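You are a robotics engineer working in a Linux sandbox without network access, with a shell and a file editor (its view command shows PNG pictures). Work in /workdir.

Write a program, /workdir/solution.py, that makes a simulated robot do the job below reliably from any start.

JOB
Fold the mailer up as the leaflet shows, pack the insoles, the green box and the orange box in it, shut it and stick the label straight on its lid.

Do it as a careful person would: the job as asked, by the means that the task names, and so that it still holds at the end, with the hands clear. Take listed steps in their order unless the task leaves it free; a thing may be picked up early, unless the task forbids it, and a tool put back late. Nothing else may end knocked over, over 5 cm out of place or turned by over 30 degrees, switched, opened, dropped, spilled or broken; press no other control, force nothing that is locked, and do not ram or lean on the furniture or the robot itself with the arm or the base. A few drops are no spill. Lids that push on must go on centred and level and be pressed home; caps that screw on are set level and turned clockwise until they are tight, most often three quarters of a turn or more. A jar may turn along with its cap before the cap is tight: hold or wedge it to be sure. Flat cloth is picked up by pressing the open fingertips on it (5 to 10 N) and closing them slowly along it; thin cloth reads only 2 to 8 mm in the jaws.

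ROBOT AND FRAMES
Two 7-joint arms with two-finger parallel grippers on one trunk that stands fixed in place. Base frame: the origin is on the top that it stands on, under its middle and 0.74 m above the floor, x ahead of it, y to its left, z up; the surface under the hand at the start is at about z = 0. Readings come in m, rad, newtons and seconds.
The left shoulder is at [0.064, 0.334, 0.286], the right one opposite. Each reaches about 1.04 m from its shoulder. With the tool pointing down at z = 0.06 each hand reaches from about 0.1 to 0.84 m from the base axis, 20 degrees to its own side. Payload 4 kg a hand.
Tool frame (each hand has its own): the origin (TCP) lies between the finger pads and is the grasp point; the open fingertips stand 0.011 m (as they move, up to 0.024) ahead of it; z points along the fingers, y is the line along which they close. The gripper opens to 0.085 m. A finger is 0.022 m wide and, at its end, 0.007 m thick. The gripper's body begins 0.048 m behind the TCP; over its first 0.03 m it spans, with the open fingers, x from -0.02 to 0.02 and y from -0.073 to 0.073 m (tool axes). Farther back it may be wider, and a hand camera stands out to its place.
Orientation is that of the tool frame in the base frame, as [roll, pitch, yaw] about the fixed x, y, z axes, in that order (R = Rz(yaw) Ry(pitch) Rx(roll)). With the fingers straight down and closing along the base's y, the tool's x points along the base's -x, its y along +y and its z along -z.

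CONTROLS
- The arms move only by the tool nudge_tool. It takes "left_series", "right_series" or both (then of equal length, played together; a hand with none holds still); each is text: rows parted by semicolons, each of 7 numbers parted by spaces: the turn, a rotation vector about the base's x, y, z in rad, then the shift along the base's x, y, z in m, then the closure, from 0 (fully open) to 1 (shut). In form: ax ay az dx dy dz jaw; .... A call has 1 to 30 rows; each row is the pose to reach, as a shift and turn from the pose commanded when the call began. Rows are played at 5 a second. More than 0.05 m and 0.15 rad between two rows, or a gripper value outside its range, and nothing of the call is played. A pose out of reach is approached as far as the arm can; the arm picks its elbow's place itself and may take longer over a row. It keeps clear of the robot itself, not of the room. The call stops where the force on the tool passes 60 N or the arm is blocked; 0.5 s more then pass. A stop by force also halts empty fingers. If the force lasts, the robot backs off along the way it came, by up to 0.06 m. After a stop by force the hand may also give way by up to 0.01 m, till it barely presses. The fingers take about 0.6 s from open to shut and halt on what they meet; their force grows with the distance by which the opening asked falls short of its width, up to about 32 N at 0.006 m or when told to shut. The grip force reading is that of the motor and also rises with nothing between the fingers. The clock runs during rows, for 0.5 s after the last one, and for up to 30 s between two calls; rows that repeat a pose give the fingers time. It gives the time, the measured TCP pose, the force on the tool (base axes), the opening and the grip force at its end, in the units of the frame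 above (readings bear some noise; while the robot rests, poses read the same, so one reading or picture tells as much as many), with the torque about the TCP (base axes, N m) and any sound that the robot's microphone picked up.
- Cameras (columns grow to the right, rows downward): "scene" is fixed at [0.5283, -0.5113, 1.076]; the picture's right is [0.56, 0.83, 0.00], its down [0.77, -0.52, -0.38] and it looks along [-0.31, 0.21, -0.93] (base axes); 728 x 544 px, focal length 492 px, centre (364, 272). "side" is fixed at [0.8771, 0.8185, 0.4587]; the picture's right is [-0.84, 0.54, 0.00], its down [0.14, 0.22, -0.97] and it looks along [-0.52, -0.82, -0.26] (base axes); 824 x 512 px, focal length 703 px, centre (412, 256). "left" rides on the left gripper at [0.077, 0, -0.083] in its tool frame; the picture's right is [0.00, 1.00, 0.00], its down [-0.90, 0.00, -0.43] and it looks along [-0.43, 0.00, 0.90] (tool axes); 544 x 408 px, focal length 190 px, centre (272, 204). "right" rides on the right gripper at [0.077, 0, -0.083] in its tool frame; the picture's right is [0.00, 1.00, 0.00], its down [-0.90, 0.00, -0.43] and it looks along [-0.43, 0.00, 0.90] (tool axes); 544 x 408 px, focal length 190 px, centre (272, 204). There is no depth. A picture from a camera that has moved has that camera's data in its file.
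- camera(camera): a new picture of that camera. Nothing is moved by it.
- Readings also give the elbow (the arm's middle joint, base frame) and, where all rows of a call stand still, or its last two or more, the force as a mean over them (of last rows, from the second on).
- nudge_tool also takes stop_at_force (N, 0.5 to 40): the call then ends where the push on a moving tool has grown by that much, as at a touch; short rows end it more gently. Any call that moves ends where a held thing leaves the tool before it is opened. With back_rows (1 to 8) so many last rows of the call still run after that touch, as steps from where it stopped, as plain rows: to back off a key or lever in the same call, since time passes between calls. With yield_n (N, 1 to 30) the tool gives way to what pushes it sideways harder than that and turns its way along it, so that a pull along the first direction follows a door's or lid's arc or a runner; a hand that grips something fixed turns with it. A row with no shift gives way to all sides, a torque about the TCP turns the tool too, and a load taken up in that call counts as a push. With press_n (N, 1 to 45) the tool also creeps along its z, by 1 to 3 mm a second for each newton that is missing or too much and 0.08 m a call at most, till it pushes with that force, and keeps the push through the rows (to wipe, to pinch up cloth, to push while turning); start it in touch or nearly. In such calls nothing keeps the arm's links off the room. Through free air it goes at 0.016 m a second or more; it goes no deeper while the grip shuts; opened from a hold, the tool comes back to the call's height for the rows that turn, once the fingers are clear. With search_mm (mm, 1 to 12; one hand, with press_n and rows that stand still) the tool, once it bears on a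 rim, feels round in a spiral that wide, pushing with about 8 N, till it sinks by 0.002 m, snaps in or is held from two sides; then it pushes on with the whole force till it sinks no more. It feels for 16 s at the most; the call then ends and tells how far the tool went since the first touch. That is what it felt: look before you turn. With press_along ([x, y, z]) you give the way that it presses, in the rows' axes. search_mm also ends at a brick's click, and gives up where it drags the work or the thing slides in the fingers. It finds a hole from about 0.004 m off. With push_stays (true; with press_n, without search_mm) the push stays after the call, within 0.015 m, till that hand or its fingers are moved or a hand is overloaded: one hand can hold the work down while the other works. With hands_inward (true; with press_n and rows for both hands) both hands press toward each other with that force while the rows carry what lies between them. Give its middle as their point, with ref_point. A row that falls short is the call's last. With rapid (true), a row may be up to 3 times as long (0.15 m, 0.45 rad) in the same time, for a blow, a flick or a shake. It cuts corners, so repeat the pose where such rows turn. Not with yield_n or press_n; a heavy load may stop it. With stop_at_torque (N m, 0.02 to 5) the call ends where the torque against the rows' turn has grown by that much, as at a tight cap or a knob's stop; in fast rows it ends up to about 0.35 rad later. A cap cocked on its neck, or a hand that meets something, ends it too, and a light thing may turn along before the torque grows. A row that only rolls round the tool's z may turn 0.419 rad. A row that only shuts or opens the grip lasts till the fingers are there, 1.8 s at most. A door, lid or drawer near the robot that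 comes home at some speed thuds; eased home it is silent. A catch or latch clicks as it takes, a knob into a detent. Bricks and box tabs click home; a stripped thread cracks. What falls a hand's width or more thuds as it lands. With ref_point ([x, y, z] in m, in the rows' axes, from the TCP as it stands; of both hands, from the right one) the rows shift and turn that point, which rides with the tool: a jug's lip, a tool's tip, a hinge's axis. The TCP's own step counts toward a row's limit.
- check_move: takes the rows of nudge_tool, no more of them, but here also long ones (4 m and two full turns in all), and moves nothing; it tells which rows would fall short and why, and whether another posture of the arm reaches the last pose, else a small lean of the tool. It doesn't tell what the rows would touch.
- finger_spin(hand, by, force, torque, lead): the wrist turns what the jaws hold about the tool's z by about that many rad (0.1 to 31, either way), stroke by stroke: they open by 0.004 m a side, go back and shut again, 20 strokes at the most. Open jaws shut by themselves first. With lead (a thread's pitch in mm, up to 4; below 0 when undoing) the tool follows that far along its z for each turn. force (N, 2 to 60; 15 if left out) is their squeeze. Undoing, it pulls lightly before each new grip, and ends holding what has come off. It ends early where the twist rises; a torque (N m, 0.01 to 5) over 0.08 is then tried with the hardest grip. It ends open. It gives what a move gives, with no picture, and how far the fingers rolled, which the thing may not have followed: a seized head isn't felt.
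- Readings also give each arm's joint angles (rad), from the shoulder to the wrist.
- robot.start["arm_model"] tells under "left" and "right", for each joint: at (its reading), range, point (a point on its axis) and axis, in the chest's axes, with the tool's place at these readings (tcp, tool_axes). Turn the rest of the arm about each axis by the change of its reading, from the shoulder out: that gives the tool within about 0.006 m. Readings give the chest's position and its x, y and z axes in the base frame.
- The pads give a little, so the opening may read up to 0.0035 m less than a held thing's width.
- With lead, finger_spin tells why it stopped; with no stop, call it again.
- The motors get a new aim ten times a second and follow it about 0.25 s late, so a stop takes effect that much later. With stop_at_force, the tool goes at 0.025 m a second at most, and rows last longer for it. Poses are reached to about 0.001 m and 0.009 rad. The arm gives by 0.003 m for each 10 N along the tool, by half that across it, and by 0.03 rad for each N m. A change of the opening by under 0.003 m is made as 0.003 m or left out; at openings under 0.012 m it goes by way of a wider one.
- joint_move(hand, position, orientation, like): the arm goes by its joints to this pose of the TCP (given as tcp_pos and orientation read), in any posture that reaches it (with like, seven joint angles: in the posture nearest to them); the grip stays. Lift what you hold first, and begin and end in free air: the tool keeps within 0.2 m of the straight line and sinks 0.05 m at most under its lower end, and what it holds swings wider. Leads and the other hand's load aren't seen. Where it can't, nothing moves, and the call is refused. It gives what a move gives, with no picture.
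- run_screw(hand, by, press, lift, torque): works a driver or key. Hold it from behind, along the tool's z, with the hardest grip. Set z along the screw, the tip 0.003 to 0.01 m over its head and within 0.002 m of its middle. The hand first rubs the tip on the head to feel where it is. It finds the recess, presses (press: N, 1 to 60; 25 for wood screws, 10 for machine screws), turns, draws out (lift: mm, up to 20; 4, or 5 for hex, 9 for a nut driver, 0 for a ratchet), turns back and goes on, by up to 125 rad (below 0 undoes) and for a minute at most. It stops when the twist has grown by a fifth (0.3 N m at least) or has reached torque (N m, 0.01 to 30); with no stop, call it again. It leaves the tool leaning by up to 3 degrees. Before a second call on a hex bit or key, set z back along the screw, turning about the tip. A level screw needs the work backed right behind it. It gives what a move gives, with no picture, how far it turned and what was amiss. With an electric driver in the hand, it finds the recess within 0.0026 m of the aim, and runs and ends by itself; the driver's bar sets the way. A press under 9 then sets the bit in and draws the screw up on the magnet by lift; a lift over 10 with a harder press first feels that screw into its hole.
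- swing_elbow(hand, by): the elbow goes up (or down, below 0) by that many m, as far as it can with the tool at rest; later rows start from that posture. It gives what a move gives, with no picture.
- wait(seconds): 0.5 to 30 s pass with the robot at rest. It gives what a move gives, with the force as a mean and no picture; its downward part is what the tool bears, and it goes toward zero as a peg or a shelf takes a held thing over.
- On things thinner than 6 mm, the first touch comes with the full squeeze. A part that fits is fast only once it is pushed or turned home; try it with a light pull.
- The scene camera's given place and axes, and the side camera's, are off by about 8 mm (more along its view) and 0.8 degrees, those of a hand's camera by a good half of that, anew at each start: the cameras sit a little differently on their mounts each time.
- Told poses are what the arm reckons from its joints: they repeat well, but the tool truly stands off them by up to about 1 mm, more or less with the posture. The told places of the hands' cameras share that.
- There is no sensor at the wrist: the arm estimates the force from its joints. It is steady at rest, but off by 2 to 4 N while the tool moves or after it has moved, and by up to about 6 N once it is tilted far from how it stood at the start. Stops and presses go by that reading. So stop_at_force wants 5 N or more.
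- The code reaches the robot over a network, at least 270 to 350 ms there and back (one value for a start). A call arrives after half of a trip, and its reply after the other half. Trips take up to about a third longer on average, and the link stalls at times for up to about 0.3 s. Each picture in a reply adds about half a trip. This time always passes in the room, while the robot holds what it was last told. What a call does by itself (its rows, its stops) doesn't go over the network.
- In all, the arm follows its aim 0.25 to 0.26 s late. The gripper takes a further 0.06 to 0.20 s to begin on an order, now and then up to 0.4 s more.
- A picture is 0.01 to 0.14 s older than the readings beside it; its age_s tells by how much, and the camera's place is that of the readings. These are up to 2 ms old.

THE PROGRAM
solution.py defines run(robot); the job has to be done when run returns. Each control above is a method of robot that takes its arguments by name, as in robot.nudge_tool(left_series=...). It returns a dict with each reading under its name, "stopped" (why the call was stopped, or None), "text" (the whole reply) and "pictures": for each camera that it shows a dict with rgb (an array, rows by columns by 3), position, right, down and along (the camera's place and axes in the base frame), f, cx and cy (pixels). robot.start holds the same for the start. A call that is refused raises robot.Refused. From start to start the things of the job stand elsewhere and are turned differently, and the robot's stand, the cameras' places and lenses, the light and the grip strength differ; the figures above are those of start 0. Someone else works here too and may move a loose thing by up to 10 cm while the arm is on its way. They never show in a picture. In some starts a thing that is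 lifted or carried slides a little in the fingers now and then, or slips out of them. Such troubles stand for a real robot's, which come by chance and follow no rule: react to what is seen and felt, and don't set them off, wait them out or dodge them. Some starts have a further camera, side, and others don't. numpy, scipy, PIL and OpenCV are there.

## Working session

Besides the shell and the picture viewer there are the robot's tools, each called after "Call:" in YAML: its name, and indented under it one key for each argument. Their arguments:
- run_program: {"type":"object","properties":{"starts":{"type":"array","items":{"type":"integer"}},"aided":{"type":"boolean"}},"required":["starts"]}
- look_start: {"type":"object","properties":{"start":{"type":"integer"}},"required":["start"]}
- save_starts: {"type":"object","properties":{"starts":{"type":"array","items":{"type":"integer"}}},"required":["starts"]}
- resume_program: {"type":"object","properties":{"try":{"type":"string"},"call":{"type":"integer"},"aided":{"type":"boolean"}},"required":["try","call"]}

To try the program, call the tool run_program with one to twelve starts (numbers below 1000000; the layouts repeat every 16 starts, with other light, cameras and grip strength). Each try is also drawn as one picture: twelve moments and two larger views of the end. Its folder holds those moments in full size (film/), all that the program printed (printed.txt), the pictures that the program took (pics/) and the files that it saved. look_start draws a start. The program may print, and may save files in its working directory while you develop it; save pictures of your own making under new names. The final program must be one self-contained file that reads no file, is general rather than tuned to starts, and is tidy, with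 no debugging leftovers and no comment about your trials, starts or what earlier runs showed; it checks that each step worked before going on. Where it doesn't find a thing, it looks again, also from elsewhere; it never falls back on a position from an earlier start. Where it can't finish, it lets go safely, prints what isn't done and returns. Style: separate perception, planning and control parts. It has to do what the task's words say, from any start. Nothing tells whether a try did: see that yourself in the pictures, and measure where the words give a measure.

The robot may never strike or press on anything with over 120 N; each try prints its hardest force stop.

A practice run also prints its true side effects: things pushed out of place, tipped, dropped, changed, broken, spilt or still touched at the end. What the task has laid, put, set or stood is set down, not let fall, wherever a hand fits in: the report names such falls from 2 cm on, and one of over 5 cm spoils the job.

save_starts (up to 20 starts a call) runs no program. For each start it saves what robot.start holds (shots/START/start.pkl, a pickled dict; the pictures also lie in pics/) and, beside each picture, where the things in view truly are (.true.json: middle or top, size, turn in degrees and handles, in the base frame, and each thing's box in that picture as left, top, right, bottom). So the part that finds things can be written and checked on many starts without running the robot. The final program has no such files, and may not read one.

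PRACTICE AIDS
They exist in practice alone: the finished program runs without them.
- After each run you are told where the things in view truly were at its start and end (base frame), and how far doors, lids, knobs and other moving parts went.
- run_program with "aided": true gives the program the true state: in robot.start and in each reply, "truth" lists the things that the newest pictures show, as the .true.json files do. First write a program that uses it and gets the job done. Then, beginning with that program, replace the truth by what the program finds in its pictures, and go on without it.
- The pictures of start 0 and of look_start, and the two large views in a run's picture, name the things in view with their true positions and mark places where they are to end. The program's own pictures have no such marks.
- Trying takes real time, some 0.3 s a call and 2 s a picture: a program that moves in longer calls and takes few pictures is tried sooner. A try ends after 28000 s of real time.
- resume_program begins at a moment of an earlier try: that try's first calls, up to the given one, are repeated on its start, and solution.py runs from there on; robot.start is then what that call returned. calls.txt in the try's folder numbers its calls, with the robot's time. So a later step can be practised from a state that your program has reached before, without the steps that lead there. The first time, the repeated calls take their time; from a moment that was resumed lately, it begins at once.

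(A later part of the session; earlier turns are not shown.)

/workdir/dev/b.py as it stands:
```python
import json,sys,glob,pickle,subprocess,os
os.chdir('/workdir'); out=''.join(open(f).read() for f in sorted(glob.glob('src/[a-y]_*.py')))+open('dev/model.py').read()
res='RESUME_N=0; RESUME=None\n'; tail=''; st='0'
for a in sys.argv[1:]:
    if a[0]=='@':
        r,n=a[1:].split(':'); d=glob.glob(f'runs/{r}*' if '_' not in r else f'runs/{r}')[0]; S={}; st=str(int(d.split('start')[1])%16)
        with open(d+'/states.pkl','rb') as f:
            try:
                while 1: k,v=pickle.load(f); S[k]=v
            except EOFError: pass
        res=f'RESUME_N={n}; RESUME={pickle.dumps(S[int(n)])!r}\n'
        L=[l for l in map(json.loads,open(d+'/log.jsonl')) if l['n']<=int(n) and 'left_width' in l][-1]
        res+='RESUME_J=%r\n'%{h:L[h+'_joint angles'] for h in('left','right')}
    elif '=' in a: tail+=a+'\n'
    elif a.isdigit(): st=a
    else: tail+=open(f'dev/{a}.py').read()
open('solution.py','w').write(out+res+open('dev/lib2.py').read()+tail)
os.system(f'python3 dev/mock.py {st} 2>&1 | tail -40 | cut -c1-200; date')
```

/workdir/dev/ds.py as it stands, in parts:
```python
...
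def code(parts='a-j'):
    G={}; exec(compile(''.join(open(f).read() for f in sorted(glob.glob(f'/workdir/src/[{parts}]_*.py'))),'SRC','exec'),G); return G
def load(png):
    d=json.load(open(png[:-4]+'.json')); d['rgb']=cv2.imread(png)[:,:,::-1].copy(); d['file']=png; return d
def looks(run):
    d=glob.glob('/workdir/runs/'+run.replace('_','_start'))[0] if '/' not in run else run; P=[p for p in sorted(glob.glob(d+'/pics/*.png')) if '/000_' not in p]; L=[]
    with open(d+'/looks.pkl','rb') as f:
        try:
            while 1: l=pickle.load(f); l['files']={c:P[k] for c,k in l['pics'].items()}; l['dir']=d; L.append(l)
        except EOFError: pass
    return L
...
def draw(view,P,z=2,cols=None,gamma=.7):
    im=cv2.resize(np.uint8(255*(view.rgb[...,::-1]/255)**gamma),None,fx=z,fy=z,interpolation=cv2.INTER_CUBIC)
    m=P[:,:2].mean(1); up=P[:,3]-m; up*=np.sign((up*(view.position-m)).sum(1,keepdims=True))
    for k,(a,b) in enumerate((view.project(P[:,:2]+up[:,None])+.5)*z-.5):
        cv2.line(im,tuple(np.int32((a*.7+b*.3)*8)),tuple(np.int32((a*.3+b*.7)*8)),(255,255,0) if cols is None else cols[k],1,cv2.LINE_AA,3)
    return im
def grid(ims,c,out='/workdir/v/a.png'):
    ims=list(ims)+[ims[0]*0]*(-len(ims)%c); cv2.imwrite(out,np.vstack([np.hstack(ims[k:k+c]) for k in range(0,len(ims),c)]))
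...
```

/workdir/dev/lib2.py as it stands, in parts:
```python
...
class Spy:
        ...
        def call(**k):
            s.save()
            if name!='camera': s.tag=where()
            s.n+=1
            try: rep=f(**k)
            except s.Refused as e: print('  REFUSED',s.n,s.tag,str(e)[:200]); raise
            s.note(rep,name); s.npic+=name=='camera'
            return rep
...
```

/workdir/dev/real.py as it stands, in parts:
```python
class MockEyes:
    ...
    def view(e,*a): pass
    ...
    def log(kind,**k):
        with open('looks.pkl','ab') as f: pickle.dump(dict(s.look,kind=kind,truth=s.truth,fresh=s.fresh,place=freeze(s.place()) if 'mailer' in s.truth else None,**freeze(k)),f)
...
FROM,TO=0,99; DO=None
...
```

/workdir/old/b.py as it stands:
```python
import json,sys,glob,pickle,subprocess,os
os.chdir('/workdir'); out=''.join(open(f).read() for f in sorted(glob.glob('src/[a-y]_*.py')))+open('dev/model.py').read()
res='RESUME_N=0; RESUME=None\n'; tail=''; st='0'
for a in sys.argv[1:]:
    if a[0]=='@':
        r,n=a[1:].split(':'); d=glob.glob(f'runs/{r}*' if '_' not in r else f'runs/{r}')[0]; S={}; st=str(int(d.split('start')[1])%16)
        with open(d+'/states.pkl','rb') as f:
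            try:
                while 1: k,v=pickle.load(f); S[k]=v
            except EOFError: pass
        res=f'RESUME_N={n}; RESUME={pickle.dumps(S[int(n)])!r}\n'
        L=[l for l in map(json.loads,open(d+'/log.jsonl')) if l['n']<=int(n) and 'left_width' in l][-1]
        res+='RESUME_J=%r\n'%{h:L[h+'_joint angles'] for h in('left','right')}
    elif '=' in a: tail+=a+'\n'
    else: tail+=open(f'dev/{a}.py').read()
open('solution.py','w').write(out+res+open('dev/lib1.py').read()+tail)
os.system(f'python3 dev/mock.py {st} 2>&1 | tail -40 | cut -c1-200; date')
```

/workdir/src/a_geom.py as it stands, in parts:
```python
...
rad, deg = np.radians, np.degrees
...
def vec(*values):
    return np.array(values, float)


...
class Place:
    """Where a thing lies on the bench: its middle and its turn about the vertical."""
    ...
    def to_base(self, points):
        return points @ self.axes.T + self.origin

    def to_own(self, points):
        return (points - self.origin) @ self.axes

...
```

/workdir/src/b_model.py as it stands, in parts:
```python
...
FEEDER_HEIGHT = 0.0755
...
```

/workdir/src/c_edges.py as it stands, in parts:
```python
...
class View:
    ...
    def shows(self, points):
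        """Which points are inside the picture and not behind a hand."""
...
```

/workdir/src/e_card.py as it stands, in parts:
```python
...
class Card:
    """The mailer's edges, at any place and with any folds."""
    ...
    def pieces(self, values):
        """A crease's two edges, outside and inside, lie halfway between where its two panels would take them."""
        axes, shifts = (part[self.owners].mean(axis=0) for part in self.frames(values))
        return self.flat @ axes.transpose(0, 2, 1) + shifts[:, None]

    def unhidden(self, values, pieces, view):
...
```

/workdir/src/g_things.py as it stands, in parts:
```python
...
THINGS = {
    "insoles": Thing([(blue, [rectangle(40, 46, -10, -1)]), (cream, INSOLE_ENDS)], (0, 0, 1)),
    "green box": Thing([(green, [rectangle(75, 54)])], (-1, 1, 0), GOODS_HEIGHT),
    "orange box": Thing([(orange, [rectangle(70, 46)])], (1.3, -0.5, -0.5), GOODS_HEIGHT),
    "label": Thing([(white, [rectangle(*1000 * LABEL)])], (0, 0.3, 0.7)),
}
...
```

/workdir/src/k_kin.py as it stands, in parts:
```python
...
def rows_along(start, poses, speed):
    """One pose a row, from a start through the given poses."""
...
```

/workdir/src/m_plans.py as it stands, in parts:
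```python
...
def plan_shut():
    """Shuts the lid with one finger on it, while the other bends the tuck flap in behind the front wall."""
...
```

```bash
cd /workdir
python3 dev/lg.py 062 shut,hold B L K F l lw | grep -v '^[0-9][0-9] \|^1[0-9][0-9] \|^[0-9] ' | tr '\n' ';' | sed 's/##/\n##/g'; echo; python3 dev/lg.py 062_87 200-216 M L K W- r | tr '\n' ';'; echo; python3 dev/lg.py 062_90 203-218 M L K W- r | tr '\n' ';'; echo; python3 dev/lg.py 062_81 78-87 | tr '\n' ';'
```

```text
## 062_start81;288 holder_comes B=89 L=-13 K=80;296 catch L=26 l=1,5,2;297 guide L=46 K=120 l=2,0,0 lw=36.8;298 guide F=87 L=62 K=108 l=-1,4,4 lw=63.2;299 press_home F=89 L=92 K=88 l=3,4,11 lw=51.2;300 leave l=2,1,-2;
## 062_start82;233 holder_comes B=90 L=-12 K=79;241 catch L=29 l=-1,2,1;242 guide L=66 K=106 l=0,5,5 lw=60.0;243 press_home L=92 K=88 l=-1,0,7 lw=50.7;244 leave l=-1,-2,1;
## 062_start87;260 holder_comes L=-13 K=80;268 catch L=29;269 guide L=65 K=106 lw=60.8;270 press_home L=92 K=88 l=-0,-0,7 lw=50.7;271 leave L=76 K=100 l=1,-1,-2;290 holder_comes B=91;299 guide lw=60.1;300 press_home L=92 K=88 l=1,1,8 lw=50.4;301 leave l=1,0,0;
## 062_start90;235 holder_comes L=-13 K=80;243 catch L=29 l=1,3,0;244 guide L=65 K=106 l=-1,1,4 lw=60.8;245 press_home L=92 K=88 l=2,-1,7 lw=50.0;246 leave l=1,-1,-0;
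## 062_start92;233 holder_comes L=-13 K=80;241 catch L=30 l=1,4,-1;242 guide L=66 K=105 l=-2,2,5 lw=60.5;243 press_home L=92 K=88 lw=50.9;244 leave l=0,2,-3;245 shut L=77 K=100;263 holder_comes B=91 l=-0,-1,1;272 guide lw=60.0;273 press_home L=92 K=88 l=2,1,8 lw=49.6;274 leave l=1,1,-0;
## 062_start95;244 holder_comes B=89 L=-13 K=79;252 catch L=26;253 guide L=56 K=104 l=-1,5,14 lw=62.0;254 press_home K=97 l=1,-2,2 lw=56.0;255 press_home L=86 K=54 l=3,5,17 lw=52.0;256 leave L=46 K=64 l=-1,-0,-2;
## 062_start87;200 bend M=254,-151,2,112,0 K=138 W-=-23 r=1,-1,6;202 relax K=83 W-=-10;203 release L=-9 r=2,-1,2;207 bend L=-17 K=80 W-=158;209 relax W-=91;210 step_aside L=-14 r=-1,0,-1;
## 062_start90;203 bend M=255,-150,2,112,0 K=137 W-=-22;205 relax K=83 W-=-9;206 release L=-8;207 wing.comes r=-3,2,-1;210 bend L=-17 K=80 W-=158;212 relax W-=91;213 step_aside L=-14;217 carry M=254,-180,2,77,0;
## 062_start81;78 comes M=265,-160,2,92,0 F=83 B=85 K=23 Ef+=-11 Eb+=-12 I+=22 Ef-=-11 Eb-=-12 rw=56.4;83 grip M=264,-160,6,92,6 F=96 r=-1,4,9 rw=2.9;84 carry M=266,-174,4,90,4 B=83 r=5,1,10;87 attempt l=3,1,-1;
```

```bash
cd /workdir && python3 - <<'E'
import json,sys
sys.path.insert(0,'dev')
from ds import *
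G=code('a-m'); globals().update({k:v for k,v in G.items() if not k.startswith('__')}); np.set_printoptions(precision=1,suppress=True,linewidth=200)
p=plan_shut(); rows=rows_along(p.catch.poses[-1],p.guide.poses,.1); print(len(rows),[round(r.gap*1e3) for r in rows])
for r,ns in(('95',(252,253)),('90',(243,244)),('81',(296,297))):
    for l in map(json.loads,open(f'runs/062_start{r}/log.jsonl')):
        if l['n'] in ns: print(r,l['n'],l['t'],np.array(l['left_joint angles']).round(2).tolist(),l['left_width'],{t['name'][7:]:t.get('now') for t in l['truth'] if t['name'][7:] in('lid','tuck flap','front wall','back wall')},[(t['centre'],t['tilt']) for t in l['truth'] if t['name']=='mailer'])
E
cat >> dev/ds.py <<'E'
def rview(G,l,h):
    e=G['Eyes'].__new__(G['Eyes']); e.mounts=l['mounts']; return e.view(h,load(l['files'][h]),{k:G['Pose'](*v[1:]) for k,v in l['hands'].items()})
def look_at(run,n): return [l for l in looks(run) if l['n']<n][-1]
E
cat > dev/ov2.py <<'E'
"""ov2.py cols run:call[hand] ... overlay of what the program fitted"""
from ds import *
import sys
G=code('a-m'); globals().update({k:v for k,v in G.items() if not k.startswith('__')}); card=Card(); ims=[]
for a in sys.argv[2:]:
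    r,n=a.split(':'); l=look_at(r,int(n.rstrip('lr')))
    for h in l['files']:
        if n[-1] in 'lr' and n[-1]!=h[0]: continue
        v=rview(G,l,h); res=l['result']; P=np.zeros((0,4,3))
        if l['kind']=='mailer':
            F={**l['folds'],**l['angles']}; x=vec(*(res or l['prior'])[1:],*[F.get(k,0) for k in card.names[1:]]); P=card.pieces(x); P=P[v.shows(P[:,:2]).all(1)&card.unhidden(x,P,v)]
        elif l['kind']=='label' and res: P=Place(*res[1:]).to_base(THINGS['label'].flat)+FEEDER_HEIGHT*Z
        elif l['kind'] in THINGS and res: P=Place(*res[1][1:]).to_base(THINGS[l['kind']].flat)+res[2]*Z
        ims.append(draw(v,P,1))
grid(ims,int(sys.argv[1]))
E
cd dev; python3 ov2.py 3 062_81:86 062_87:212 062_82:252 062_82:254 062_90:78
```

```text
19 [69, 59, 56, 52, 48, 44, 37, 36, 36, 36, 36, 36, 36, 35, 35, 47, 60, 60, 60]
95 252 609.5 [0.95, 0.66, -0.49, 1.6, 0.56, 1.03, -0.42] 0.0795 {'tuck flap': 79.3, 'lid': 26.0} [([0.254, -0.147, 0.002], 0)]
95 253 614.1 [0.33, 1.06, -0.86, 1.43, 0.15, 1.08, 0.24] 0.062 {'tuck flap': 104.4, 'lid': 55.6, 'front wall': 88.1} [([0.255, -0.146, 0.002], 0)]
90 243 587.8 [0.94, 0.67, -0.51, 1.61, 0.57, 1.03, -0.42] 0.0796 {'tuck flap': 79.3, 'lid': 29.4} [([0.252, -0.148, 0.002], 0)]
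90 244 592.4 [0.34, 1.07, -0.84, 1.42, 0.15, 1.09, 0.25] 0.0608 {'tuck flap': 106.3, 'lid': 64.7, 'front wall': 89.9} [([0.253, -0.148, 0.002], 0)]
81 296 716.3 [0.95, 0.66, -0.49, 1.6, 0.56, 1.03, -0.41] 0.0803 {'tuck flap': 79.3, 'lid': 25.9} [([0.255, -0.146, 0.002], 0)]
81 297 719.5 [0.48, 0.86, -0.78, 1.52, 0.23, 1.01, 0.05] 0.0368 {'tuck flap': 120.2, 'lid': 46.5} [([0.256, -0.145, 0.002], 0)]
```

View /workdir/v/a.png

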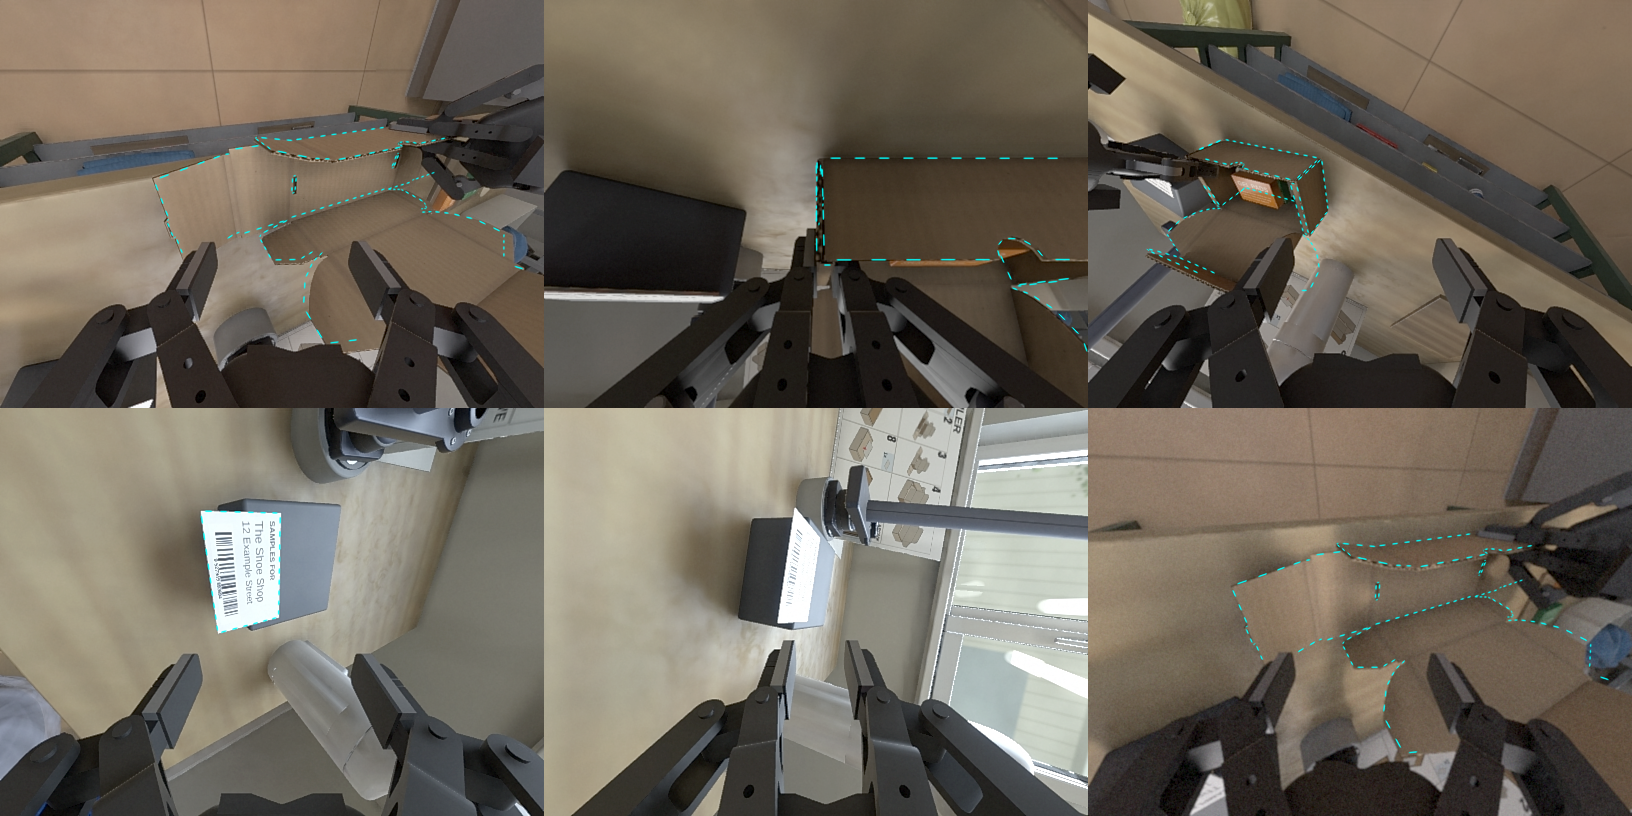

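```bash
cd /workdir && python3 - <<'E'
import json,sys
sys.path.insert(0,'dev')
from ds import *
G=code('a-m'); globals().update({k:v for k,v in G.items() if not k.startswith('__')}); np.set_printoptions(precision=1,suppress=True,linewidth=200)
p=plan_shut(); print('plan',p.catch.poses[-1].tcp*1e3,p.guide.poses[-1].tcp*1e3)
for d in sorted(glob.glob('runs/062_*')):
    o=d[-2:]
    for l in map(json.loads,open(d+'/log.jsonl')):
        if l['tag'] in('shut:catch','shut:guide') and len(o)<120:
            T={t['name']:t for t in l['truth']}; m=Place(*T['mailer']['centre'][:2],rad(T['mailer']['yaw']))
            o+=f" | {m.to_own(np.array(l['left_tcp_pos']))*1e3} L{T['mailer lid']['now']} B{T.get('mailer back wall',{}).get('now')} piv{m.to_own(np.array(T['mailer lid']['pivot']))*1e3} r{np.array(l['right_force'])@m.axes}"
    print(o)
E
```

```text
plan [ 25.  -23.7 136.7] [ 25.  -48.8  85.3]
81 | [ 25.3 -16.5 136.7] L25.9 BNone piv[-0.7 47.8 63. ] r[-1.9 -0.3 31.3] | [ 23.6 -22.5 119.3] L46.5 BNone piv[-0.5 47.5 63. ] r[-1.3  0.4  3.2]
82 | [ 25.1 -21.6 136.2] L29.0 BNone piv[-0.2 47.1 63. ] r[-2.   4.1 32.2] | [ 25.5 -45.6  85.3] L65.6 BNone piv[-0.8 48.1 63. ] r[-1.5  3.6 32. ]
87 | [ 25.5 -19.5 136. ] L28.7 BNone piv[ 0.1 48.1 63. ] r[-2.  -1.6 31.9] | [ 25.1 -45.3  86. ] L65.1 BNone piv[-0.2 47.1 63. ] r[-2.  -1.6 31.6]
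90 | [ 25.7 -20.2 136.2] L29.4 BNone piv[ 0.1 48.1 63. ] r[-5.5 -0.9 28.8] | [ 27.1 -44.4  86.2] L64.7 BNone piv[ 0.2 47.8 63. ] r[-4.8 -1.4 29. ]
92 | [ 25.7 -21.6 136.9] L29.8 BNone piv[-0.2 47.1 63. ] r[-2.   0.3 31.2] | [ 26.2 -46.9  85.6] L66.2 BNone piv[ 1.  47.8 63. ] r[-1.8  0.2 30.9]
95 | [ 26.  -16.6 136.6] L26.0 BNone piv[-0.7 47.8 63. ] r[-2.9 -1.6 28.5] | [ 24.9 -37.8  91.2] L55.6 BNone piv[ 0.3 47.5 63. ] r[-2.5 -2.  28.8]
```

```bash
cd /workdir && python3 - <<'E'
import json,sys
sys.path.insert(0,'dev')
from ds import *
G=code('a-m'); globals().update({k:v for k,v in G.items() if not k.startswith('__')}); np.set_printoptions(precision=1,suppress=True,linewidth=200)
for d in sorted(glob.glob('/workdir/runs/062_*')):
    o=d[-2:]; LG=list(map(json.loads,open(d+'/log.jsonl'))); c=[l for l in LG if l['tag']=='shut:catch'][0]
    for l in [l for l in looks(d) if l['n']<c['n']][-2:]:
        T=Place(*l['place'][1:]); B=Place(*l['result'][1:]); o+=f" true{T.origin[:2]*1e3} err{T.to_own(B.origin)[:2]*1e3}"
    print(o,'hand in believed',B.to_own(np.array(c['left_tcp_pos']))*1e3)
E
python3 dev/lg.py 062_95 243-253 M l r lp lj
```

```text
81 true[ 251. -149.] err[0.3 1. ] true[ 251. -149.] err[0.2 0.4] hand in believed [ 25.7 -23.  136.7]
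82 true[ 250. -149.] err[ 0.3 -0.1] true[ 250. -149.] err[ 0.2 -0.3] hand in believed [ 25.3 -22.8 136.2]
87 true[ 251. -149.] err[1.3 0.1] true[ 251. -149.] err[ 1.4 -0.1] hand in believed [ 25.2 -22.3 136. ]
90 true[ 251. -150.] err[1.4 0.4] true[ 251. -150.] err[1.7 0.3] hand in believed [ 25.3 -22.5 136.2]
92 true[ 249. -150.] err[ 0.6 -0.6] true[ 249. -150.] err[ 0.7 -0.5] hand in believed [ 25.5 -22.5 136.9]
95 true[ 250. -149.] err[ 0.4 -0.1] true[ 250. -149.] err[-0.  0.] hand in believed [ 25.6 -22.6 136.6]
## 062_start95
243 wall.release M=250,-149,2,108,0 lj=0.49,0.47,-0.02,1.88,-0.52,0.94,-0.09 lp=344,32,160
244 holder_comes lj=0.41,0.23,-0.10,2.21,-0.89,0.82,-0.06 lp=254,14,208
245 ready lj=1.02,0.50,-0.57,1.57,0.46,1.23,-0.46 lp=192,-106,226
248 hold r=-1,-1,10
249 hold r=-3,-1,29
252 catch M=254,-147,2,105,0 lj=0.95,0.67,-0.49,1.60,0.56,1.03,-0.41 lp=263,-118,137
253 guide l=-1,5,14 lj=0.33,1.06,-0.86,1.43,0.15,1.08,0.24 lp=285,-112,91
```

```bash
cd /workdir && ls && wc -l src/*.py && cat src/s_job.py
```

```text
__pycache__
dev
old
pics
runs
shots
solution.py
src
src_bak1
start0
t1.py
t2.py
t3.py
t4.py
t5.py
v
  162 src/a_geom.py
   96 src/b_model.py
  193 src/c_edges.py
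   29 src/d_mount.py
   88 src/e_card.py
   98 src/f_map.py
   48 src/g_things.py
   70 src/h_eyes.py
  168 src/k_kin.py
  396 src/m_plans.py
  115 src/p_rig.py
  435 src/s_job.py
 1898 total


# ======================================================================================================
# Control: the job
# ======================================================================================================

TRIES = 4


def both(name, angle):
    return {(name, side): angle for side in (1, -1)}


class Job:
    """Each step begins with the hands free, skips what is done already, and raises Trouble where a check fails."""

    def __init__(self, robot):
        self.rig = Rig(robot)
        self.room = Room(self.rig.arms)
        self.eyes = Eyes(robot.start["pictures"])
        self.mailer = self.label = None
        self.folds = {}
        self.goods = {}
        self.packed = []
        self.peeled = False
        self.places = {}

    # ---- looking

    def views(self, *hands):
        poses = {hand: self.rig.pose(hand) for hand in HANDS}
        return [self.eyes.view(hand, self.rig.picture(hand), poses) for hand in hands or HANDS]

    def locate(self, *hands, folded={}, within=12):
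        """Finds the mailer anew, and checks the angles of what has just been folded."""
        place, angles = self.eyes.find_mailer(self.views(*hands), self.mailer, self.folds, folded)
        if place is None:
            raise Trouble("the mailer is not where it was")
        moved, self.mailer = place.distance(self.mailer), place
        amiss = {name: angle for name, angle in angles.items() if abs(angle - folded[name]) > within}
        self.folds.update({**folded, **amiss})
        if amiss:
            raise Trouble("; ".join(f"the fold {name} is at {angle:.0f} degrees" for name, angle in amiss.items()))
        if moved > 0.025:
            raise Trouble("the mailer has moved")

    def lacks(self, name, angle):
        return self.folds.get(name, 0) < angle

    def survey(self):
        """Finds all that is still needed, from one pair of places after another."""
        for stations in survey_stations(self.rig.aim):
            for hand, pose in stations.items():
                self.rig.repose(hand, pose)
                self.rig.move(hand, [pose])
                self.eyes.calibrate(hand, self.rig.picture(hand), self.rig.pose(hand))
            missing = self.look_around(self.views())
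            if not missing:
                self.places = choose_places(self.room)
                return
        raise Trouble("not found: " + ", ".join(missing))

    def look_around(self, views):
        """Notes where the things are, and returns the names of those that the views do not show."""
        if self.folds:
            mailer, _ = self.eyes.find_mailer(views, self.mailer, self.folds, {})
        elif mailer := self.eyes.find_blank(views):
            self.room.bench_front = find_bench_front(views, mailer)
        label = self.label if self.peeled else self.eyes.find_label(views)
        self.goods = {goods: self.eyes.find_goods(views, goods) for goods in GOODS if goods not in self.packed}
        missing = [goods.name for goods, seen in self.goods.items() if not seen]
        missing += [name for name, place in (("mailer", mailer), ("label", label)) if not place]
        if not missing:
            self.mailer, self.label = mailer, label
            self.room.things["feeder"] = feeder_block(label)
            for goods, seen in self.goods.items():
                self.room.things.setdefault(goods.name, board_block(goods, seen.place))
        return missing

    # ---- moves in the mailer's frame

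    def travel(self, *ways, place=None):
        self.rig.travel(**{way.hand: (place or self.mailer).carry(way.poses) for way in ways})

    def stroke(self, *ways, place=None):
        for way in ways:
            self.rig.move(way.hand, (place or self.mailer).carry(way.poses))

    def repose(self, way, swivel=0, place=None):
        self.rig.repose(way.hand, (place or self.mailer).carry(way.poses)[0], swivel)

    def rise(self, height, *hands):
        goals = {hand: [self.rig.aim[hand].at_height(height)] for hand in hands if self.rig.aim[hand].tip[2] < height}
        self.rig.travel(**goals)

    def step_aside(self, side):
        way = aside(side)
        self.travel(way)
        if self.rig.twisted(way.hand):
            self.repose(way)

    def hold(self, way, force, slant=-0.5):
        """Presses with a fingertip; the arm's own give makes the force."""
        pose = self.mailer.carry(way.poses)[0]
        touch = pose.shifted((abs(pose.axes[2, 0]) * PAD[0] + 0.001) * Z)
        press, sink = slant * pose.axes[:, 2] * [1, 1, 0] - Z, force / 3300
        self.rig.move(way.hand, [0.2, touch.shifted(0.012 * Z), 0.04, touch, touch.shifted(sink * press)])
        felt = self.rig.read(way.hand, "force")[2]
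        if felt < force - 4:
            self.rig.move(way.hand, [touch.shifted(sink * min(force / max(felt, 1), 2) * press)], 0.04)
        if self.rig.read(way.hand, "force")[2] < force / 2:
            raise Trouble("the finger found nothing to press on")

    def unhold(self, way):
        aim = self.rig.aim[way.hand]
        self.rig.move(way.hand, [aim.shifted(0.025 * Z + 0.011 * aim.axes[:, 2] * [1, 1, 0])], 0.06)
        self.rig.settle(way.hand)

    def crease(self, plan, seconds):
        """Bends a panel and keeps it so while the crease sets."""
        self.stroke(plan.bend)
        self.rig.wait(seconds)
        self.stroke(plan.relax)

    def pinch(self, way, thickness):
        self.stroke(way)
        if abs(self.rig.read(way.hand, "width") - thickness) > 0.6 * thickness:
            raise Trouble("the fingers missed the card")

    def carry(self, hand, stage, lift=0):
        """Slides the mailer, which a hand holds, to its place for a stage."""
        grip, goal = self.mailer.own_pose(self.rig.aim[hand]), self.places[stage]
        if goal.distance(self.mailer) > 0.008:
            raised = grip.shifted(lift * Z)
            self.rig.move(hand, self.mailer.carry([raised]) + goal.carry([raised, grip]))
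            self.mailer = goal
            if self.rig.read(hand, "width") < 0.4 * CARD:
                raise Trouble("the mailer slipped from the fingers")

    # ---- the walls

    def lift_edge(self, plan):
        for _ in range(TRIES):
            self.travel(plan.worker_comes, plan.holder_comes)
            self.locate()
            self.hold(plan.hold, 32)
            self.locate(plan.lift.hand)
            self.stroke(plan.lift)
            pushed = self.rig.read(plan.lift.hand, "force")
            self.stroke(plan.leave)
            if (pushed - self.rig.read(plan.lift.hand, "force")) @ self.mailer.axes @ plan.radial > 3.5:
                return
            self.unhold(plan.hold)
        raise Trouble("the card's edge did not come up")

    def fold_front(self):
        plan = self.room.best_plan(plans_front(), self.mailer)
        if self.lacks("front", 15):
            self.lift_edge(plan)
            self.folds["front"] = 23
        else:
            self.travel(plan.worker_comes, plan.holder_comes)
            self.hold(plan.hold, 32)
        self.crease(plan, 6)
        self.unhold(plan.hold)
        self.folds.update(both("front ear", -11))
        self.rise(0.1, *HANDS)
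        self.locate(folded={"front": 84})

    def bring(self, stage):
        """Slides the mailer by its front wall to its place for a stage, unless it lies there."""
        if self.places[stage].distance(self.mailer) > 0.011:
            plan = plan_drag(1, 0)
            self.rise(0.1, *HANDS)
            self.travel(aside(-1), place=self.places[stage])
            self.travel(plan.comes)
            self.locate()
            self.pinch(plan.grip, CARD)
            self.carry(plan.grip.hand, stage)
            self.stroke(plan.release)
            self.locate()

    def fold_back(self):
        self.bring("back")
        lift, plan = plan_tuck_lift(), plan_back()
        self.repose(lift.ready, lift.swivel)
        if self.lacks("tuck", 15):
            self.lift_edge(lift)
            self.folds["tuck"] = 23
            self.unhold(lift.hold)
        self.travel(plan.holder_comes, plan.worker_comes)
        self.locate(folded={"tuck": 23})
        self.hold(plan.hold, 34)
        self.crease(plan, 6)
        self.unhold(plan.hold)
        self.folds.update({"front": 80, "lid": 3, **both("back ear", -15)})
        self.rise(0.09, "right")
        self.step_aside(1)
        self.locate(folded={"back": 86})

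    def fold_side(self, side):
        if self.lacks(("inner", side), 15):
            self.bring(("lift", side))
            lift = plan_side_lift(side)
            self.lift_edge(lift)
            self.folds["inner", side] = 23
            self.unhold(lift.hold)
        clamp, roll = plan_clamp(side), plan_roll(side)
        self.clamp(clamp, roll.looks)
        self.carry(clamp.grip.hand, ("roll", side), 0.004)
        self.travel(roll.looks)
        self.locate(HAND_AT[side])
        if self.lacks(("outer", side), 80):
            self.fold_ears(side, roll)
            self.roll_wall(side, roll)
        if side < 0:
            lid = plan_open_lid()
            self.travel(lid.comes)
            self.crease(lid, 1)
        self.step_aside(side)
        self.carry(clamp.grip.hand, ("lift", -1) if side > 0 else "pack", 0.004)
        self.stroke(clamp.release)
        self.step_aside(-side)
        self.locate(folded={} if side > 0 else {"lid": -24})

    def clamp(self, plan, other_way):
        self.rise(0.1, *HANDS)
        for side, hand in HAND_AT.items():
            if self.rig.read(hand, "joint angles")[5] < 0:
                self.step_aside(side)
        self.travel(plan.comes, other_way)
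        for hand in HANDS:
            self.rig.raise_elbow(hand)
        self.locate()
        self.pinch(plan.grip, CARD)
        self.folds["front"] = 90

    def fold_ears(self, side, roll):
        for name, end, seconds in (("back ear", 1, 7), ("front ear", -1, 3)):
            if self.lacks((name, side), 85):
                ear = plan_ear(side, end)
                self.travel(ear.comes)
                self.crease(ear, seconds)
        if side > 0:
            self.travel(roll.goes_behind)
            self.stroke(roll.right_back)
        self.travel(roll.looks)
        self.locate(HAND_AT[side], folded={("back ear", side): 92, ("front ear", side): 92})

    def roll_wall(self, side, roll):
        self.travel(roll.comes)
        clicks = self.rig.clicks
        self.folds.update({("outer", side): 52, ("top", side): 50, ("inner", side): 45})
        self.stroke(roll.raise_wall, roll.curl, roll.pinch)
        if self.rig.read(HAND_AT[side], "width") > 0.0115:
            self.stroke(roll.rock_out)
        self.stroke(roll.rock_in, roll.release)
        if self.rig.clicks == clicks:
            raise Trouble("the tab did not click home")
        self.travel(roll.looks)
        self.folds["back"] = 89
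        self.locate(HAND_AT[side], folded={(name, side): 90 for name in ("outer", "top", "inner")}, within=20)

    # ---- the goods

    def lies_in_mailer(self, goods, seen):
        corners = np.array([vec(x, y, 0) for x, y in rectangle(goods.length, goods.width / 2)])
        return bool(seen) and np.all(abs(self.mailer.to_own(seen.place.to_base(corners))) < mm(86, 50, 1))

    def pack(self, goods):
        if not self.lies_in_mailer(goods, self.goods[goods]):
            self.set_down(goods, self.pick_up(goods))
            seen = self.eyes.find_goods(self.views("right"), goods, CARD + GOODS_HEIGHT * len(self.packed), self.mailer)
            if not self.lies_in_mailer(goods, seen):
                raise Trouble("it does not lie in the mailer")
        self.packed.append(goods)

    def come_over(self, goods):
        """Brings the open hand down over one of the goods, following it if it is moved; returns the transfer."""
        rig, near = self.rig, False
        for _ in range(2 * TRIES):
            was = self.goods[goods]
            take, _ = plan_transfer(rig.arms["right"], goods, was, self.mailer)
            over = take.opened(goods.width + 0.014).shifted(0.025 * Z) if near else take.opened(FULL_GAP).at_height(0.09)
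            rig.travel(right=[rig.aim["right"].at_height(max(over.tip[2], rig.aim["right"].tip[2])), over])
            seen = self.eyes.find_goods(self.views("right"), goods, was.top - GOODS_HEIGHT, was.place)
            if not seen:
                break
            self.goods[goods] = seen
            moved = norm(seen.place.origin - was.place.origin) + 0.05 * abs(wrap(seen.place.yaw - was.place.yaw, np.pi))
            if near and moved < 0.006:
                return plan_transfer(rig.arms["right"], goods, seen, self.mailer)
            near = moved < 0.02
        raise Trouble("it is not where it was")

    def pick_up(self, goods):
        """Returns the pose, in the mailer's frame, in which the held thing would stand on its floor."""
        rig = self.rig
        rig.travel(right=[Pose(self.mailer.to_base(mm(-200, -30, 120)), rig.aim["right"].axes, FULL_GAP)])
        take, put = self.come_over(goods)
        ajar = take.opened(goods.width + 0.014)
        rig.move("right", [ajar.shifted(0.02 * Z), ajar, take.opened(goods.width + 0.003), take.squeezing()], 0.06)
        width = self.held_width()
        rig.move("right", [take.opened(width).squeezing().at_height(0.1)], 0.12)
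        self.held_width()
        return self.mailer.own_pose(put).opened(width).squeezing()

    def held_width(self):
        width = float(self.rig.read("right", "width"))
        if width < 0.012:
            raise Trouble("it is not between the fingers")
        return width

    def set_down(self, goods, put):
        rig = self.rig
        self.travel(Way("right", [put.at_height(0.1).shifted(mm(-200, -15, 0))]))
        self.held_width()
        self.travel(Way("right", [put.at_height(0.1)]))
        self.stroke(Way("right", [put.at_height(0.085)]))
        low = self.mailer.carry([put.shifted((0.035 if self.packed else 0.029) * Z)])
        rig.play({"right": rows_along(rig.aim["right"], low, 0.025)}, stop_at_force=6)
        rig.settle("right")
        loose = Pose.from_tcp(rig.aim["right"].tcp, low[0].axes, goods.free)
        clear = loose.shifted(0.02 * Z).opened(goods.free + 0.008)
        rig.move("right", [loose, loose, loose, 0.04, clear, 0.2, clear.at_height(0.11)])

    # ---- the lid

    def fold_flaps(self, side):
        """Folds a wing in, and before the first wing the tuck flap."""
        wall, wing = plan_wall_grip(-side), plan_wing(side)
        self.step_aside(side)
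        self.travel(wall.comes)
        self.locate()
        self.pinch(wall.grip, 0.010)
        self.carry(wall.grip.hand, ("wing", side))
        if self.lacks("tuck", 65):
            self.fold_tuck()
        self.travel(wing.comes)
        self.locate(folded={"lid": -10, "tuck": 82})
        self.crease(wing, 3)
        self.step_aside(side)
        self.locate(folded={("wing", side): 91, "lid": -13})
        self.carry(wall.grip.hand, ("wing", 1) if side < 0 else "shut")
        self.stroke(wall.release)

    def fold_tuck(self):
        plan = plan_tuck(self.folds["lid"], self.folds["tuck"])
        self.travel(plan.comes)
        self.rig.raise_elbow("right")
        self.locate()
        self.pinch(plan.grip, CARD)
        self.crease(plan, 4)
        self.stroke(plan.release)
        self.folds["wing", -1] = -10

    def shut(self):
        plan = plan_shut()
        self.travel(plan.holder_comes, plan.worker_comes)
        self.repose(plan.ready, 0.3)
        self.locate()
        self.hold(plan.hold, 25, slant=0.5)
        self.locate()
        self.stroke(plan.catch, plan.guide, plan.press_home, plan.leave)
        self.rig.move("right", [self.rig.aim["right"].shifted(0.03 * Z)])
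        self.travel(plan.looks)
        self.locate(folded={"lid": 91, "tuck": 89}, within=7)

    # ---- the label

    def peel_label(self):
        self.room.things["mailer"] = mailer_block(self.mailer)
        plan = self.room.best_plan([plan_peel(1)], self.label, but=["feeder"])
        self.rig.travel(left=[self.rig.aim["left"].at_height(0.2).shifted(0.1 * Y)])
        self.repose(plan.ready, place=self.label)
        label = self.eyes.find_label(self.views("left"), self.label)
        if not label:
            raise Trouble("the label is not where it was")
        self.label = label
        self.travel(plan.comes, place=label)
        label = self.eyes.find_label(self.views("left"), label)
        if not label or label.distance(self.label) > 0.006:
            raise Trouble("the label has moved")
        self.stroke(plan.grip, plan.peel, place=self.label)
        return label_grip(plan.side)

    def stick_label(self):
        grip = self.peel_label()
        plan = plan_stick(grip)
        self.travel(plan.other_looks)
        self.locate("right")
        self.travel(plan.comes)
        grip = self.eyes.find_held_label(self.views("right"), self.rig.pose("left"), grip)
        if not grip:
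            raise Trouble("the label is not between the fingers")
        self.peeled, plan = True, plan_stick(grip)
        self.stroke(plan.lay, plan.pin, plan.release, plan.dab)
        self.travel(plan.inspect)
        label = self.eyes.find_stuck_label(self.views("right"), self.mailer)
        if not label or norm(label.origin - self.mailer.origin) > 0.015:
            print("The label does not lie on the middle of the lid.")
        elif abs(wrap(label.yaw - self.mailer.yaw, np.pi)) > rad(5):
            print("The label does not lie straight.")

    # ---- the whole

    def steps(self):
        return [("fold the front wall up", self.fold_front),
                ("fold the back wall up", self.fold_back),
                *[(f"fold the {which} side in", partial(self.fold_side, side)) for which, side in (("first", 1), ("second", -1))],
                *[(f"pack the {goods.name}", partial(self.pack, goods)) for goods in GOODS],
                *[(f"fold the {which} wing in", partial(self.fold_flaps, side)) for which, side in (("first", -1), ("second", 1))],
                ("shut the lid", self.shut),
                ("stick the label on", self.stick_label)]

    def attempt(self, name, step):
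        """Tries a step; after a failure the hands let go, and all is looked at anew."""
        for count in range(TRIES):
            try:
                if count or not self.mailer:
                    self.survey()
                step()
                return True
            except (Trouble, self.rig.robot.Refused) as trouble:
                print(f"While trying to {name}: {trouble}")
                self.rig.let_go()
        return False


def run(robot):
    job = Job(robot)
    steps = job.steps()
    while steps and job.attempt(*steps[0]):
        steps.pop(0)
    print("Not done: " + "; ".join(name for name, _ in steps) if steps else "All steps are done.")
```

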